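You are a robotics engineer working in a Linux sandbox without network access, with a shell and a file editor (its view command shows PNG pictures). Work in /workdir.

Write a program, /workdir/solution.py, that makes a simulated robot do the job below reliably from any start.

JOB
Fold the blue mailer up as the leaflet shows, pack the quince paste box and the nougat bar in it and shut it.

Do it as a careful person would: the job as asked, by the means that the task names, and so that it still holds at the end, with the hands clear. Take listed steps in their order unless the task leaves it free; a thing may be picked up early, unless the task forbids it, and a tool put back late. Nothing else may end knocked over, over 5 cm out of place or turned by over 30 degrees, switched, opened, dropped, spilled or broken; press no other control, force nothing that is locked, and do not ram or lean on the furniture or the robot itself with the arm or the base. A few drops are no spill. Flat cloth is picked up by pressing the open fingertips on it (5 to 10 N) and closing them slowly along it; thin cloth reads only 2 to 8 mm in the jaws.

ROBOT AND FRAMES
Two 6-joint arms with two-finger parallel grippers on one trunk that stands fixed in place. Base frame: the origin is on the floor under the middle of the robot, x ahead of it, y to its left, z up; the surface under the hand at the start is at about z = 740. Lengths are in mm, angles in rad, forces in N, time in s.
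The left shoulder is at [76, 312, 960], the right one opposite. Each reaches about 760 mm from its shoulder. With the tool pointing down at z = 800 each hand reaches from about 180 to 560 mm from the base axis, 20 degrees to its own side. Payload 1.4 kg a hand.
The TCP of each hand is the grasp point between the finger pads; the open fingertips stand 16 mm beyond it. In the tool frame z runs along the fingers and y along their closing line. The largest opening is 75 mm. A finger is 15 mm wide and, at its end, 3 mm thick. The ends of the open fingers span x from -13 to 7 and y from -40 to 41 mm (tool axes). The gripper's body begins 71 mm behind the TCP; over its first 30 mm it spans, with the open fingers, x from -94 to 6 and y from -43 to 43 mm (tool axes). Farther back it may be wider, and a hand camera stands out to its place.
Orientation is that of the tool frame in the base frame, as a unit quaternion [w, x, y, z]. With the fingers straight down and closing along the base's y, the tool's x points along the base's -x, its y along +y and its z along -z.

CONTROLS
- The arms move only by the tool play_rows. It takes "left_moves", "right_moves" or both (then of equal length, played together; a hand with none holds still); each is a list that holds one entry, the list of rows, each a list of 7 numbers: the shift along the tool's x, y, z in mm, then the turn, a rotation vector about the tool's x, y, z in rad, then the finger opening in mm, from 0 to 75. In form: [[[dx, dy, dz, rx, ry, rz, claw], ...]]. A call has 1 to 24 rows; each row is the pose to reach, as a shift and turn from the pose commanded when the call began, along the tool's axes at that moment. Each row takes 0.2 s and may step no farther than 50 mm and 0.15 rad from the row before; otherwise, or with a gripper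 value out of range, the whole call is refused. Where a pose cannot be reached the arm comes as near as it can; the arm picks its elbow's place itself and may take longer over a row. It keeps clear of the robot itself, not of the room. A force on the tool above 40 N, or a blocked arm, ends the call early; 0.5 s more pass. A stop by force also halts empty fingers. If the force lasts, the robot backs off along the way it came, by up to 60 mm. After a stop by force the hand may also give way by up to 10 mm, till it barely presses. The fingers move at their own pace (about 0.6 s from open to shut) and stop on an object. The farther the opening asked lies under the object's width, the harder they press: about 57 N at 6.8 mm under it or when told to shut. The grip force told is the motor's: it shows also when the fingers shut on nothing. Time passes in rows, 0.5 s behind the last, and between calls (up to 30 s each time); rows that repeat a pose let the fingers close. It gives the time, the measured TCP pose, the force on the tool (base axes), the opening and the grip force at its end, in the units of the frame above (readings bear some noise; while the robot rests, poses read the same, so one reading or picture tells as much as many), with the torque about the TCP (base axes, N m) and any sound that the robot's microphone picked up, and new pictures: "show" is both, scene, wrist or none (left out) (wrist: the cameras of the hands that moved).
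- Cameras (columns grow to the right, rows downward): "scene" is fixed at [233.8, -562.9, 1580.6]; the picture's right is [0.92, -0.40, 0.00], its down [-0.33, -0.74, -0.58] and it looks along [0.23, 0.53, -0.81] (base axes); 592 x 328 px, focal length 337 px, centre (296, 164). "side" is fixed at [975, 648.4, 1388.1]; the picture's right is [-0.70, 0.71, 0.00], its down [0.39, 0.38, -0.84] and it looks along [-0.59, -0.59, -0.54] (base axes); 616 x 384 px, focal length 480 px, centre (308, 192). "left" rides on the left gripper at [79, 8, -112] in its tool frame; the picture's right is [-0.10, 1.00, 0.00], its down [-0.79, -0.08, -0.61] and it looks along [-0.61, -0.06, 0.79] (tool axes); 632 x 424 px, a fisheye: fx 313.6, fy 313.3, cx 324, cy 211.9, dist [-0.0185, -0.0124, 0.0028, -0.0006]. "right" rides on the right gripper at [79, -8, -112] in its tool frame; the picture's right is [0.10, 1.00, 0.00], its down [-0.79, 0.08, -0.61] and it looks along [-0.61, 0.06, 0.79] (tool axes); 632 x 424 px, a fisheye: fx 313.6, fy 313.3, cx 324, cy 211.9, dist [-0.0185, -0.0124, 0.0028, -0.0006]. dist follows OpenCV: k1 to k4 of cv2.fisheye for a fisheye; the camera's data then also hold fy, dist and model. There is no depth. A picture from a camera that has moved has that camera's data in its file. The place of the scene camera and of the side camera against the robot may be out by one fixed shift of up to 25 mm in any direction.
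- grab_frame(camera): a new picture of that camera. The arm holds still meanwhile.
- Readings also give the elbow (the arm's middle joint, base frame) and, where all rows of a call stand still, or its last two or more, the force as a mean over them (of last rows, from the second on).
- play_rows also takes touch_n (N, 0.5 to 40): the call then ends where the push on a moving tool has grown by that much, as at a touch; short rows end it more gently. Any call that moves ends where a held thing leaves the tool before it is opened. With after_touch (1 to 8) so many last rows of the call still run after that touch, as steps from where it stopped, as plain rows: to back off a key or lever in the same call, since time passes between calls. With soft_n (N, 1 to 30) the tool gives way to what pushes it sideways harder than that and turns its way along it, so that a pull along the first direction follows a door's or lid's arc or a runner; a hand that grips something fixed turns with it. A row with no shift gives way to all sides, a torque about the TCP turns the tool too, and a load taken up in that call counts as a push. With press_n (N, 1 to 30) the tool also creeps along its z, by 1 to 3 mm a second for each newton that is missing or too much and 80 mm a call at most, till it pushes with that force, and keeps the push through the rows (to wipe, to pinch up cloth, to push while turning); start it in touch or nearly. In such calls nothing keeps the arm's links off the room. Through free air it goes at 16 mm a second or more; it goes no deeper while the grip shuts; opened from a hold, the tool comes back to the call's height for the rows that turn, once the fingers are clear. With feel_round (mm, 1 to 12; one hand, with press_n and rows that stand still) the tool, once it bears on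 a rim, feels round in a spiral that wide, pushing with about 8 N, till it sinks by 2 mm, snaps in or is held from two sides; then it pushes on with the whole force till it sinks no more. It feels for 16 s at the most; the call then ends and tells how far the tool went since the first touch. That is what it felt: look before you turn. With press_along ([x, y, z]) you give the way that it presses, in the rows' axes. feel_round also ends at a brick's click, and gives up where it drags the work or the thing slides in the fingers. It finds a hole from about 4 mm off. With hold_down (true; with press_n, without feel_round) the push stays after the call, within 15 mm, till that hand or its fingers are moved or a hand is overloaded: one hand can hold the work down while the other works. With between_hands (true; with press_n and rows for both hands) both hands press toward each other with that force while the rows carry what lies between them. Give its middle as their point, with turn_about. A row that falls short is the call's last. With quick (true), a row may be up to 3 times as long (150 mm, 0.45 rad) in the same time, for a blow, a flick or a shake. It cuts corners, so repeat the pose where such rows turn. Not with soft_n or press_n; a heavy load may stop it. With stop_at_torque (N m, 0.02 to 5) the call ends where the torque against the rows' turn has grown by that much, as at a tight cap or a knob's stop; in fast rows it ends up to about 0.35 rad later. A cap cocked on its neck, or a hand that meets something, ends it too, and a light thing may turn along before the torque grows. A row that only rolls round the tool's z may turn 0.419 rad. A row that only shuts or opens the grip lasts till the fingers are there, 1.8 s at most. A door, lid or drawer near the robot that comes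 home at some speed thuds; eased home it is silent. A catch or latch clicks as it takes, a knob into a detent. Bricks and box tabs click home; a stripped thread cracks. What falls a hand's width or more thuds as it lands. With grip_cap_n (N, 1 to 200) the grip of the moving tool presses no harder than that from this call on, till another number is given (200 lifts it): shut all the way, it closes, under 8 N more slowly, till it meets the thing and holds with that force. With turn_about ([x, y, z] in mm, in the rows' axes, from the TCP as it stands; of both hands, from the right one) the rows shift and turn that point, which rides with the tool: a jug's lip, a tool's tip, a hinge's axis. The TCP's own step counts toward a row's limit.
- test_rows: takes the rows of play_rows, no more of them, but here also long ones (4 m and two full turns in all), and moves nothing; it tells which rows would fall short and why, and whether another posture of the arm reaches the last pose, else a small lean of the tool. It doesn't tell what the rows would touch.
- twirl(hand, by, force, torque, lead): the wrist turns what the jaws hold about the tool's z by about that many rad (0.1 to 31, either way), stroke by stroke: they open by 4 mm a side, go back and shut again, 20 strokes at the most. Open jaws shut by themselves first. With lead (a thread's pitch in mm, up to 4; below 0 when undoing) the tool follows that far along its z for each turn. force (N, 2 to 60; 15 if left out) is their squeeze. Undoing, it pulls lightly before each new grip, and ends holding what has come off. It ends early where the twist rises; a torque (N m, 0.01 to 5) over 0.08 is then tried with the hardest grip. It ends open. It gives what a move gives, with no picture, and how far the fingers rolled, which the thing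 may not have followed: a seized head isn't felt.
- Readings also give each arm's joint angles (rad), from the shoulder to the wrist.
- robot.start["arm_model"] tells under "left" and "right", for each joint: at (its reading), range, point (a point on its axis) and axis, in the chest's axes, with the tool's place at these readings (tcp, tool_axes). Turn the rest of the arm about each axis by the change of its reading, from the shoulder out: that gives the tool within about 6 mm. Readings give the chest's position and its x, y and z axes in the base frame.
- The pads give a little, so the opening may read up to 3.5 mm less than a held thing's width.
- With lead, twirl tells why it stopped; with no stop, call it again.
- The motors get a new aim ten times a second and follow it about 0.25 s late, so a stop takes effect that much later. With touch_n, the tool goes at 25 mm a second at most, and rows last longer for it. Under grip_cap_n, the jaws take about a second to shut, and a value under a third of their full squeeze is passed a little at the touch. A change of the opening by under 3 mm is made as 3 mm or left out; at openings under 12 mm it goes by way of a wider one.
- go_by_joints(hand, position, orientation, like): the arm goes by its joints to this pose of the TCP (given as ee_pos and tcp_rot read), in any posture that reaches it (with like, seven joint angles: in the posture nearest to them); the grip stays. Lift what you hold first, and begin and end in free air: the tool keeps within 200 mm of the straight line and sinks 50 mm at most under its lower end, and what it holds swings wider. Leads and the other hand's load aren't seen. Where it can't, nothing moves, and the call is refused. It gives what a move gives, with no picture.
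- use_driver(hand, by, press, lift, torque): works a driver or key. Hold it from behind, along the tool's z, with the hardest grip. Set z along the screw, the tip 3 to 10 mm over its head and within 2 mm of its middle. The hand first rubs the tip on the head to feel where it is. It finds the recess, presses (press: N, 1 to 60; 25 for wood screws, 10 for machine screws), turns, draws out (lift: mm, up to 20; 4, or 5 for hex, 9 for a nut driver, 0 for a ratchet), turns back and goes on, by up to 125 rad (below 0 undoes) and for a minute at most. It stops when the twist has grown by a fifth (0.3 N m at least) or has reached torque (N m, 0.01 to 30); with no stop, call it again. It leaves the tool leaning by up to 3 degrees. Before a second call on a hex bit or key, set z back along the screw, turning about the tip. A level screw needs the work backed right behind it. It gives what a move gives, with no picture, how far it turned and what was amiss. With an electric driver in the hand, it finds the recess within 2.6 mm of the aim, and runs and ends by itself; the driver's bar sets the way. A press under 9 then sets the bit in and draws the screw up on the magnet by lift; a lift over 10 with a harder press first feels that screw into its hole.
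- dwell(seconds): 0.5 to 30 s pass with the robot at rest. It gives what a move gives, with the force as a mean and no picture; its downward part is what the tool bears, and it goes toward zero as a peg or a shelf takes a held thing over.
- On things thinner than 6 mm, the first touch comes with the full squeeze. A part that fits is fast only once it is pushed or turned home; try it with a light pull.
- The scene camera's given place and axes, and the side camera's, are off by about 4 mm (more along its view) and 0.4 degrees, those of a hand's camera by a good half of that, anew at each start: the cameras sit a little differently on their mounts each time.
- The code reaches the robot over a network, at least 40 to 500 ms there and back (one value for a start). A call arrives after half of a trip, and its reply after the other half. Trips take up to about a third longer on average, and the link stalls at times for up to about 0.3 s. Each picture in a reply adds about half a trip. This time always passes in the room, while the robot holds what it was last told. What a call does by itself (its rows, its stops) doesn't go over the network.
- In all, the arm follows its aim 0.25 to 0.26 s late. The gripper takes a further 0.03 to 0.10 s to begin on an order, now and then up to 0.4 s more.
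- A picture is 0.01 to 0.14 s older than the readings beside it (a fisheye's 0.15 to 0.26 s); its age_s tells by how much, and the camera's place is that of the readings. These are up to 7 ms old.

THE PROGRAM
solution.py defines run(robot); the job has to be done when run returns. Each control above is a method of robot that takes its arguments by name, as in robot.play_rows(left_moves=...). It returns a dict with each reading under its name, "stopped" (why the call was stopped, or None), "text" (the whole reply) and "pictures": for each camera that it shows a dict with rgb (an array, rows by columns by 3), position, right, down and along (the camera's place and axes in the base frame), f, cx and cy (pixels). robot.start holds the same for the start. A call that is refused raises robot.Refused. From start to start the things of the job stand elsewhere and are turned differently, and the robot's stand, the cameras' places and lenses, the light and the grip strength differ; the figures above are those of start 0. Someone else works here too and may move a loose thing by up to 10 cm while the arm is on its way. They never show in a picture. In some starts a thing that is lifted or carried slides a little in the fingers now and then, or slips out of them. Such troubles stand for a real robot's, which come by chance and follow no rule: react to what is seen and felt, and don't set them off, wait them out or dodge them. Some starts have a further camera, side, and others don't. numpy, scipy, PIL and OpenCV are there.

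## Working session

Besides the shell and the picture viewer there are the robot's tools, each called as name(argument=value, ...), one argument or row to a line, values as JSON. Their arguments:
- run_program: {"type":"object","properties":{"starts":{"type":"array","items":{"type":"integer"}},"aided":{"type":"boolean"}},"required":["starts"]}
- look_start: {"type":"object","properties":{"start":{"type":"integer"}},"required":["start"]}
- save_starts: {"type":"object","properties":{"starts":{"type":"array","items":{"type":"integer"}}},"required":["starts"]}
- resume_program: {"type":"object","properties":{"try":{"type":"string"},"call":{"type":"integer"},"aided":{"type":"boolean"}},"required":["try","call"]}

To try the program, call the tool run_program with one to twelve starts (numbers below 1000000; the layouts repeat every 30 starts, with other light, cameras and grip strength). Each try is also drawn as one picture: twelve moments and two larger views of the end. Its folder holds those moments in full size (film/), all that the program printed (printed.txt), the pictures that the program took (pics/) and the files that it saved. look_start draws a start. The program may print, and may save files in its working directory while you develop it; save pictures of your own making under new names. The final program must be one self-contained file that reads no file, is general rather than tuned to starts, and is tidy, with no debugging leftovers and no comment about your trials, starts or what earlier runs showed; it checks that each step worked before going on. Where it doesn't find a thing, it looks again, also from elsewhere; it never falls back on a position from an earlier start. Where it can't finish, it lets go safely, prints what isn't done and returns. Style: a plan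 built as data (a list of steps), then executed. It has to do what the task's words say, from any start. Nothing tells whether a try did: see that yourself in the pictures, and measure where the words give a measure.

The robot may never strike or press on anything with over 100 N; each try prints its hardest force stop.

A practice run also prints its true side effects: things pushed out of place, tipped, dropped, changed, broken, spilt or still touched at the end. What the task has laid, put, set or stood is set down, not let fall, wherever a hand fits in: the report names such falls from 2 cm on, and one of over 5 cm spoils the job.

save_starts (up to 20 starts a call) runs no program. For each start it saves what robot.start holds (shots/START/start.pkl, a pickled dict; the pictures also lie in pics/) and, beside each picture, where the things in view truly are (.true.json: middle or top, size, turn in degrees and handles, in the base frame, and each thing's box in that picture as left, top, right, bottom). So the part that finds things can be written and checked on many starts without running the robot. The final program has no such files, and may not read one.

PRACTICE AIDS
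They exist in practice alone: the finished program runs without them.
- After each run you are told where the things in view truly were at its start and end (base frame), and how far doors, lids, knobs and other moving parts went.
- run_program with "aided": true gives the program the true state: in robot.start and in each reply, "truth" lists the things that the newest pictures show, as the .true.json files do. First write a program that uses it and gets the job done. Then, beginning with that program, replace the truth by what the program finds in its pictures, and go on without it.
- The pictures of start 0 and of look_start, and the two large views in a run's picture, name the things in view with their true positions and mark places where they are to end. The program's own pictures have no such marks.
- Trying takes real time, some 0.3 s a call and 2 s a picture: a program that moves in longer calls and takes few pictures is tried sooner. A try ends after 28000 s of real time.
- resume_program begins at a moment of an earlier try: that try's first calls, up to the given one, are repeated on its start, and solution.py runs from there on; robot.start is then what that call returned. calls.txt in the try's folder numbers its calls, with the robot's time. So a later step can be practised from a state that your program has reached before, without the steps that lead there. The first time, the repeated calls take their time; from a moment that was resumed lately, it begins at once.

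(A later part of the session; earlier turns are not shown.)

```bash
cd /workdir && ls -la dev && wc -l dev/*.py
```

```text
total 8696
drwxr-xr-x 2 agent agent    4096 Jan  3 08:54 .
drwxr-xr-x 7 agent agent    4096 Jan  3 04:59 ..
-rw-r--r-- 1 agent agent    7250 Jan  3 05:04 V4.pkl
-rw-r--r-- 1 agent agent    1430 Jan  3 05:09 arm.py
-rw-r--r-- 1 agent agent    1403 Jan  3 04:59 avg.py
-rw-r--r-- 1 agent agent    1586 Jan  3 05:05 bundle.py
-rw-r--r-- 1 agent agent    2081 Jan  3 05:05 bundle2.py
-rw-r--r-- 1 agent agent     671 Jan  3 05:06 bundle3.py
-rw-r--r-- 1 agent agent     809 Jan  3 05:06 cal13.pkl
-rw-r--r-- 1 agent agent    1647 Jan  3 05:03 cam.py
-rw-r--r-- 1 agent agent    1938 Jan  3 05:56 card.py
-rw-r--r-- 1 agent agent    1497 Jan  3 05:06 common.py
-rw-r--r-- 1 agent agent    1168 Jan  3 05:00 e1.py
-rw-r--r-- 1 agent agent    1669 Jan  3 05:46 e10.py
-rw-r--r-- 1 agent agent    1796 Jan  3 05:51 e11.py
-rw-r--r-- 1 agent agent     186 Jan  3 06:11 e12.py
-rw-r--r-- 1 agent agent     308 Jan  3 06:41 e13.py
-rw-r--r-- 1 agent agent     465 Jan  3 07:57 e14.py
-rw-r--r-- 1 agent agent     905 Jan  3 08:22 e15.py
-rw-r--r-- 1 agent agent     322 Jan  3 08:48 e16.py
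-rw-r--r-- 1 agent agent     511 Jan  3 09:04 e17.py
-rw-r--r-- 1 agent agent     979 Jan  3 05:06 e2.py
-rw-r--r-- 1 agent agent    1007 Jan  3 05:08 e3.py
-rw-r--r-- 1 agent agent    1111 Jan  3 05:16 e4.py
-rw-r--r-- 1 agent agent    2029 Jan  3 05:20 e5.py
-rw-r--r-- 1 agent agent    1044 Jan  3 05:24 e6.py
-rw-r--r-- 1 agent agent    1062 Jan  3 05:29 e7.py
-rw-r--r-- 1 agent agent    1189 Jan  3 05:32 e8.py
-rw-r--r-- 1 agent agent    2346 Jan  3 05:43 e9.py
-rw-r--r-- 1 agent agent    2918 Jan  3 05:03 fit0.py
-rw-r--r-- 1 agent agent    1485 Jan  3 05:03 fit1.py
-rw-r--r-- 1 agent agent     757 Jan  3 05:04 fit2.py
-rw-r--r-- 1 agent agent    1165 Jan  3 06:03 fr.py
-rw-r--r-- 1 agent agent     851 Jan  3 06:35 g1.py
-rw-r--r-- 1 agent agent     804 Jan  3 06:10 g2.py
-rw-r--r-- 1 agent agent    1416 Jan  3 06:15 g3.py
-rw-r--r-- 1 agent agent     564 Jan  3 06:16 g4.py
-rw-r--r-- 1 agent agent     633 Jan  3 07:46 g5.py
-rw-r--r-- 1 agent agent     803 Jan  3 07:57 g6.py
-rw-r--r-- 1 agent agent     681 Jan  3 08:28 g7.py
-rw-r--r-- 1 agent agent     323 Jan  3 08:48 g8.py
-rw-r--r-- 1 agent agent    8020 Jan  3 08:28 geo.py
-rw-r--r-- 1 agent agent    1579 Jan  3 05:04 kerr.py
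-rw-r--r-- 1 agent agent    1618 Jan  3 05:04 kerr2.py
-rw-r--r-- 1 agent agent    3100 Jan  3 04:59 kin.py
-rw-r--r-- 1 agent agent 1125751 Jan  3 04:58 leaf.png
-rw-r--r-- 1 agent agent  952523 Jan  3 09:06 m.png
-rw-r--r-- 1 agent agent 3370096 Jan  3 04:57 m_scene0.png
-rw-r--r-- 1 agent agent 3198348 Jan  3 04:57 m_scene1.png
-rw-r--r-- 1 agent agent     583 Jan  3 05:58 mk.py
-rw-r--r-- 1 agent agent    1095 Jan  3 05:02 mont.py
-rw-r--r-- 1 agent agent    2852 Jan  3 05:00 mot0.py
-rw-r--r-- 1 agent agent    8957 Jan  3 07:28 mot1.py
-rw-r--r-- 1 agent agent    1125 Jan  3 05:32 show.py
-rw-r--r-- 1 agent agent   14172 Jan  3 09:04 sk.py
-rw-r--r-- 1 agent agent     519 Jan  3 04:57 summ.py
-rw-r--r-- 1 agent agent     451 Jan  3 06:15 t1.py
-rw-r--r-- 1 agent agent     676 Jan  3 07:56 t2.py
-rw-r--r-- 1 agent agent    1842 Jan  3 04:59 true_pose.json
   30 dev/arm.py
   33 dev/avg.py
   31 dev/bundle.py
   28 dev/bundle2.py
   10 dev/bundle3.py
   37 dev/cam.py
   33 dev/card.py
   26 dev/common.py
   24 dev/e1.py
   26 dev/e10.py
   24 dev/e11.py
    8 dev/e12.py
    7 dev/e13.py
    8 dev/e14.py
   11 dev/e15.py
    6 dev/e16.py
    6 dev/e17.py
   15 dev/e2.py
   17 dev/e3.py
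   16 dev/e4.py
   28 dev/e5.py
   13 dev/e6.py
   19 dev/e7.py
   20 dev/e8.py
   33 dev/e9.py
   48 dev/fit0.py
   21 dev/fit1.py
    8 dev/fit2.py
   20 dev/fr.py
   11 dev/g1.py
   16 dev/g2.py
   26 dev/g3.py
   13 dev/g4.py
    6 dev/g5.py
   14 dev/g6.py
   11 dev/g7.py
    6 dev/g8.py
  124 dev/geo.py
   22 dev/kerr.py
   23 dev/kerr2.py
  105 dev/kin.py
    9 dev/mk.py
   21 dev/mont.py
   60 dev/mot0.py
  155 dev/mot1.py
   20 dev/show.py
  179 dev/sk.py
    9 dev/summ.py
   11 dev/t1.py
   11 dev/t2.py
 1458 total
```

```bash
cd /workdir/dev && cat kin.py cam.py arm.py card.py
```

```text
import numpy as np
import cv2
from scipy.spatial.transform import Rotation as Rot
from scipy.optimize import least_squares
from scipy import ndimage

TABLE = 740.0
SIDE = {'left': 1.0, 'right': -1.0}
LIMITS = np.array([[-2.55, 2.55], [-1.535, 2.059], [0.035, 3.054], [-1.535, 1.535], [0.035, 3.106], [-2.059, 2.059]])
UPPER, FORE, FORE_BEND, WRIST = 264.0, np.hypot(245.0, 60.0), np.arctan2(60.0, 245.0), 74.0
TOOL = np.array([44.0, 0.0, 166.3])
TOOL_AXES = np.array([[0.0, 0, 1], [0, 1, 0], [-1, 0, 0]])


def rx(a):
    c, s = np.cos(a), np.sin(a)
    return np.array([[1, 0, 0], [0, c, -s], [0, s, c]])


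def ry(a):
    c, s = np.cos(a), np.sin(a)
    return np.array([[c, 0, s], [0, 1, 0], [-s, 0, c]])


def rz(a):
    c, s = np.cos(a), np.sin(a)
    return np.array([[c, -s, 0], [s, c, 0], [0, 0, 1]])


def unit(v):
    v = np.asarray(v, float)
    return v / np.linalg.norm(v)


def pose(R=None, p=(0, 0, 0)):
    T = np.eye(4)
    if R is not None:
        T[:3, :3] = R
    T[:3, 3] = p
    return T


def inv(T):
    return pose(T[:3, :3].T, -T[:3, :3].T @ T[:3, 3])


def apply(T, pts):
    return np.asarray(pts, float) @ T[:3, :3].T + T[:3, 3]


def rotvec(R):
    return Rot.from_matrix(R).as_rotvec()


def turn(v):
    return cv2.Rodrigues(np.asarray(v, float))[0]


def joints_of(hand, reading):
    """The six joint angles, in the right arm's sense for either arm."""
    q = np.array(reading, float)[[0, 1, 3, 4, 5, 6]]
    if hand == 'left':
        q[0], q[4], q[5] = -q[0], np.pi - q[4], -q[5]
    return q


def chain(hand, q):
    """Points on the six joint axes, the axes, and the pose of the tool."""
    p0 = np.array([60.0, 300.0 * SIDE[hand], 960.0])
    R0 = rz(q[0])
    p1 = p0 + R0[:, 0] * 20
    R1 = R0 @ ry(q[1])
    p2 = p1 + R1[:, 2] * UPPER
    R2 = R1 @ ry(q[2] - np.pi / 2)
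    p3 = p2 + R2 @ [245.0, 0, 60.0]
    R3 = R2 @ ry(q[3])
    p4 = p3 + R3[:, 0] * WRIST
    R4 = R3 @ rz(np.pi / 2 - q[4])
    R = R4 @ rx(q[5]) @ TOOL_AXES
    axes = np.array([R0[:, 2], R0[:, 1], R0[:, 1], R0[:, 1], -R3[:, 2], R4[:, 0]])
    return np.array([p0, p1, p2, p3, p4, p4]), axes, pose(R, p4 + R @ TOOL)


def fk(hand, q):
    return chain(hand, q)[2]


def ik(hand, T):
    """Elbow-up joint angles for a tool pose, and the margin (rad) to the nearest limit."""
    R = T[:3, :3]
    w = T[:3, 3] - R @ TOOL - [60.0, 300.0 * SIDE[hand], 960.0]
    q0 = np.arctan2(w[1], w[0])
    M = rz(-q0) @ R @ TOOL_AXES.T
    swing = np.arcsin(np.clip(M[1, 0], -1, 1))
    pitch = np.arctan2(-M[2, 0], M[0, 0])
    roll = np.arctan2(-M[1, 2], M[1, 1])
    r = np.hypot(w[0], w[1]) - 20 - WRIST * np.cos(pitch)
    z = w[2] + WRIST * np.sin(pitch)
    c = (r * r + z * z - UPPER ** 2 - FORE ** 2) / (2 * UPPER * FORE)
    bend = np.arccos(np.clip(c, -1, 1))
    q1 = np.arctan2(r, z) - np.arctan2(FORE * np.sin(bend), UPPER + FORE * np.cos(bend))
    q2 = bend + FORE_BEND
    q = np.array([q0, q1, q2, pitch - q1 - q2 + np.pi / 2, np.pi / 2 - swing, roll])
    margin = min((q - LIMITS[:, 0]).min(), (LIMITS[:, 1] - q).min(), bend - 0.1 if c < 1 else 0.9 - c)
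    return q, margin


class View:
    """A picture with its lens and the pose of its camera."""

    def __init__(self, pic, T=None):
        self.rgb = np.asarray(pic['rgb'], np.uint8)
        self.given = pose(Rot.from_matrix(np.array([pic['right'], pic['down'], pic['along']]).T).as_matrix(), pic['position'])
        self.T = self.given if T is None else T
        self.f = np.array([pic['f'], pic.get('fy', pic['f'])], float)
        self.c = np.array([pic['cx'], pic['cy']], float) - PIXEL_OFFSET
        self.dist = np.array(pic['dist'], float) if pic.get('model') == 'fisheye' else None

    def bent(self, a):
        k, a2 = self.dist, a * a
        return a * (1 + a2 * (k[0] + a2 * (k[1] + a2 * (k[2] + a2 * k[3]))))

    def project(self, pts, T=None):
        p = apply(inv(self.T if T is None else T), pts)
        if self.dist is None:
            return p[..., :2] / np.maximum(p[..., 2:], 1e-3) * self.f + self.c
        r = np.maximum(np.linalg.norm(p[..., :2], axis=-1, keepdims=True), 1e-9)
        return p[..., :2] / r * self.bent(np.minimum(np.arctan2(r, p[..., 2:]), 1.6)) * self.f + self.c

    def rays(self, uv):
        d = (np.asarray(uv, float) - self.c) / self.f
        r = np.maximum(np.linalg.norm(d, axis=-1, keepdims=True), 1e-9)
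        if self.dist is None:
            a = np.arctan(r)
        else:
            grid = np.linspace(0, 1.6, 400)
            a = np.interp(r, self.bent(grid), grid)
        return np.concatenate([d / r * np.sin(a), np.cos(a)], -1) @ self.T[:3, :3].T

    def on_level(self, uv, z):
        d = self.rays(uv)
        return self.T[:3, 3] + d * ((z - self.T[2, 3]) / np.minimum(d[..., 2:], -1e-6))


MOUNT = {'left': pose(Rot.from_matrix([[-0.0975, -0.7873, -0.6088], [0.9952, -0.0771, -0.0597], [0, -0.6117, 0.7911]]).as_matrix(), [79, 7.5, -112]),
         'right': pose(Rot.from_matrix([[0.0975, -0.7873, -0.6088], [0.9952, 0.0771, 0.0597], [0, -0.6117, 0.7911]]).as_matrix(), [79, -7.5, -112])}
FRICTION = np.radians([0.33, 1.25, 0.8, 0.72, 0.6, 0.58])
BACKLASH = np.radians([0.125, 0.04, 0.01, 0.02, 0.075, 0.045])
FLEX = np.radians([0.0, 0.075, 0.05, 0.4, 0.85, 0.4])


def gravity_torque(points, axes, T):
    centres = np.array([(points[1] + points[2]) / 2, (points[2] + points[3]) / 2, (points[3] + points[4]) / 2,
                        *apply(T, [[-44, 0, -140], [-30, 0, -90]])])
    weights = 9.81e-3 * np.array([1.5, 1.0, 0.45, 0.4, 0.7])
    torque = np.zeros(6)
    for j in range(1, 6):
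        lever = weights[j - 1:] @ (centres[j - 1:] - points[j])
        torque[j] = lever[0] * axes[j, 1] - lever[1] * axes[j, 0]
    return torque


def sag(hand, q, drive):
    """What the joints truly have beyond their readings, from weight and from play."""
    return FLEX * gravity_torque(*chain(hand, q)) - BACKLASH * drive


def true_pose(hand, q, error):
    """The tool's pose under the arm's errors: joint zeros (6), tilt (3) and shift (3) of its foot."""
    foot = np.array([60.0, 300.0 * SIDE[hand], 900.0])
    R = turn(error[6:9])
    return pose(R, foot - R @ foot + error[9:12]) @ fk(hand, q + error[:6])


def mirrored(half):
    return half + [(-x, y) for x, y in reversed(half)]


# Each panel: its parent, a point of its crease, the way it points when flat, and its outline when flat.
PANELS = {
    'base': (None, (0, 0), (0, 1), mirrored([(98.3, -59), (98.3, 59)])),
    'F': ('base', (0, -59), (0, -1), mirrored([(0.1, -110.3), (7.9, -113.6), (11.2, -121.5), (95, -121.5), (95, -59)])),
    'B': ('base', (0, 59), (0, 1), mirrored([(95, 59), (95, 122)])),
    'L': ('B', (0, 122), (0, 1), mirrored([(87, 122), (87, 236.4)])),
    'T': ('L', (0, 236.4), (0, 1), mirrored([(81.3, 236.4), (81.3, 273), (78.6, 283), (71, 290.4), (61, 293)])),
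}
for _side, _sign in (('r', 1), ('l', -1)):
    for _name, _parent, _x, _outline in (
            ('fe', 'F', 95, [(95, -119.7), (124, -117.7), (148.2, -104), (148.2, -66), (146, -62.5), (95, -62)]),
            ('be', 'B', 95, [(95, 62), (146, 62.5), (148.2, 66), (148.2, 104), (124, 117.7), (95, 119.7)]),
            ('O', 'base', 98.3, [(98.3, -60.4), (161.3, -60.4), (161.3, 60.4), (98.3, 60.4)]),
            ('T', _side + 'O', 161.3, [(161.3, -56.1), (168.2, -55.8), (168.2, 55.8), (161.3, 56.1)]),
            ('I', _side + 'T', 168.2, [(168.2, -55.8), (228.6, -53.5), (228.6, 53.5), (168.2, 55.8)]),
            ('W', 'L', 87, [(87, 123.5), (100, 128.3), (110, 134.8), (119, 143.6), (128, 154.5), (139.8, 173.7), (139.8, 212), (87, 229)])):
        PANELS[_side + _name] = (_parent, (_sign * _x, 0), (_sign, 0), [(_sign * x, y) for x, y in _outline][::_sign])


def panel_poses(folds):
    """For each panel the motion that takes it from the flat blank to its place, for folds in degrees."""
    poses = {}
    for name, (parent, point, way, _) in PANELS.items():
        R = turn(np.array([way[1], -way[0], 0.0]) * np.radians(folds.get(name, 0.0)))
        pivot = np.array([*point, 1.5])
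        poses[name] = poses.get(parent, np.eye(4)) @ pose(R, pivot - R @ pivot)
    return poses
```

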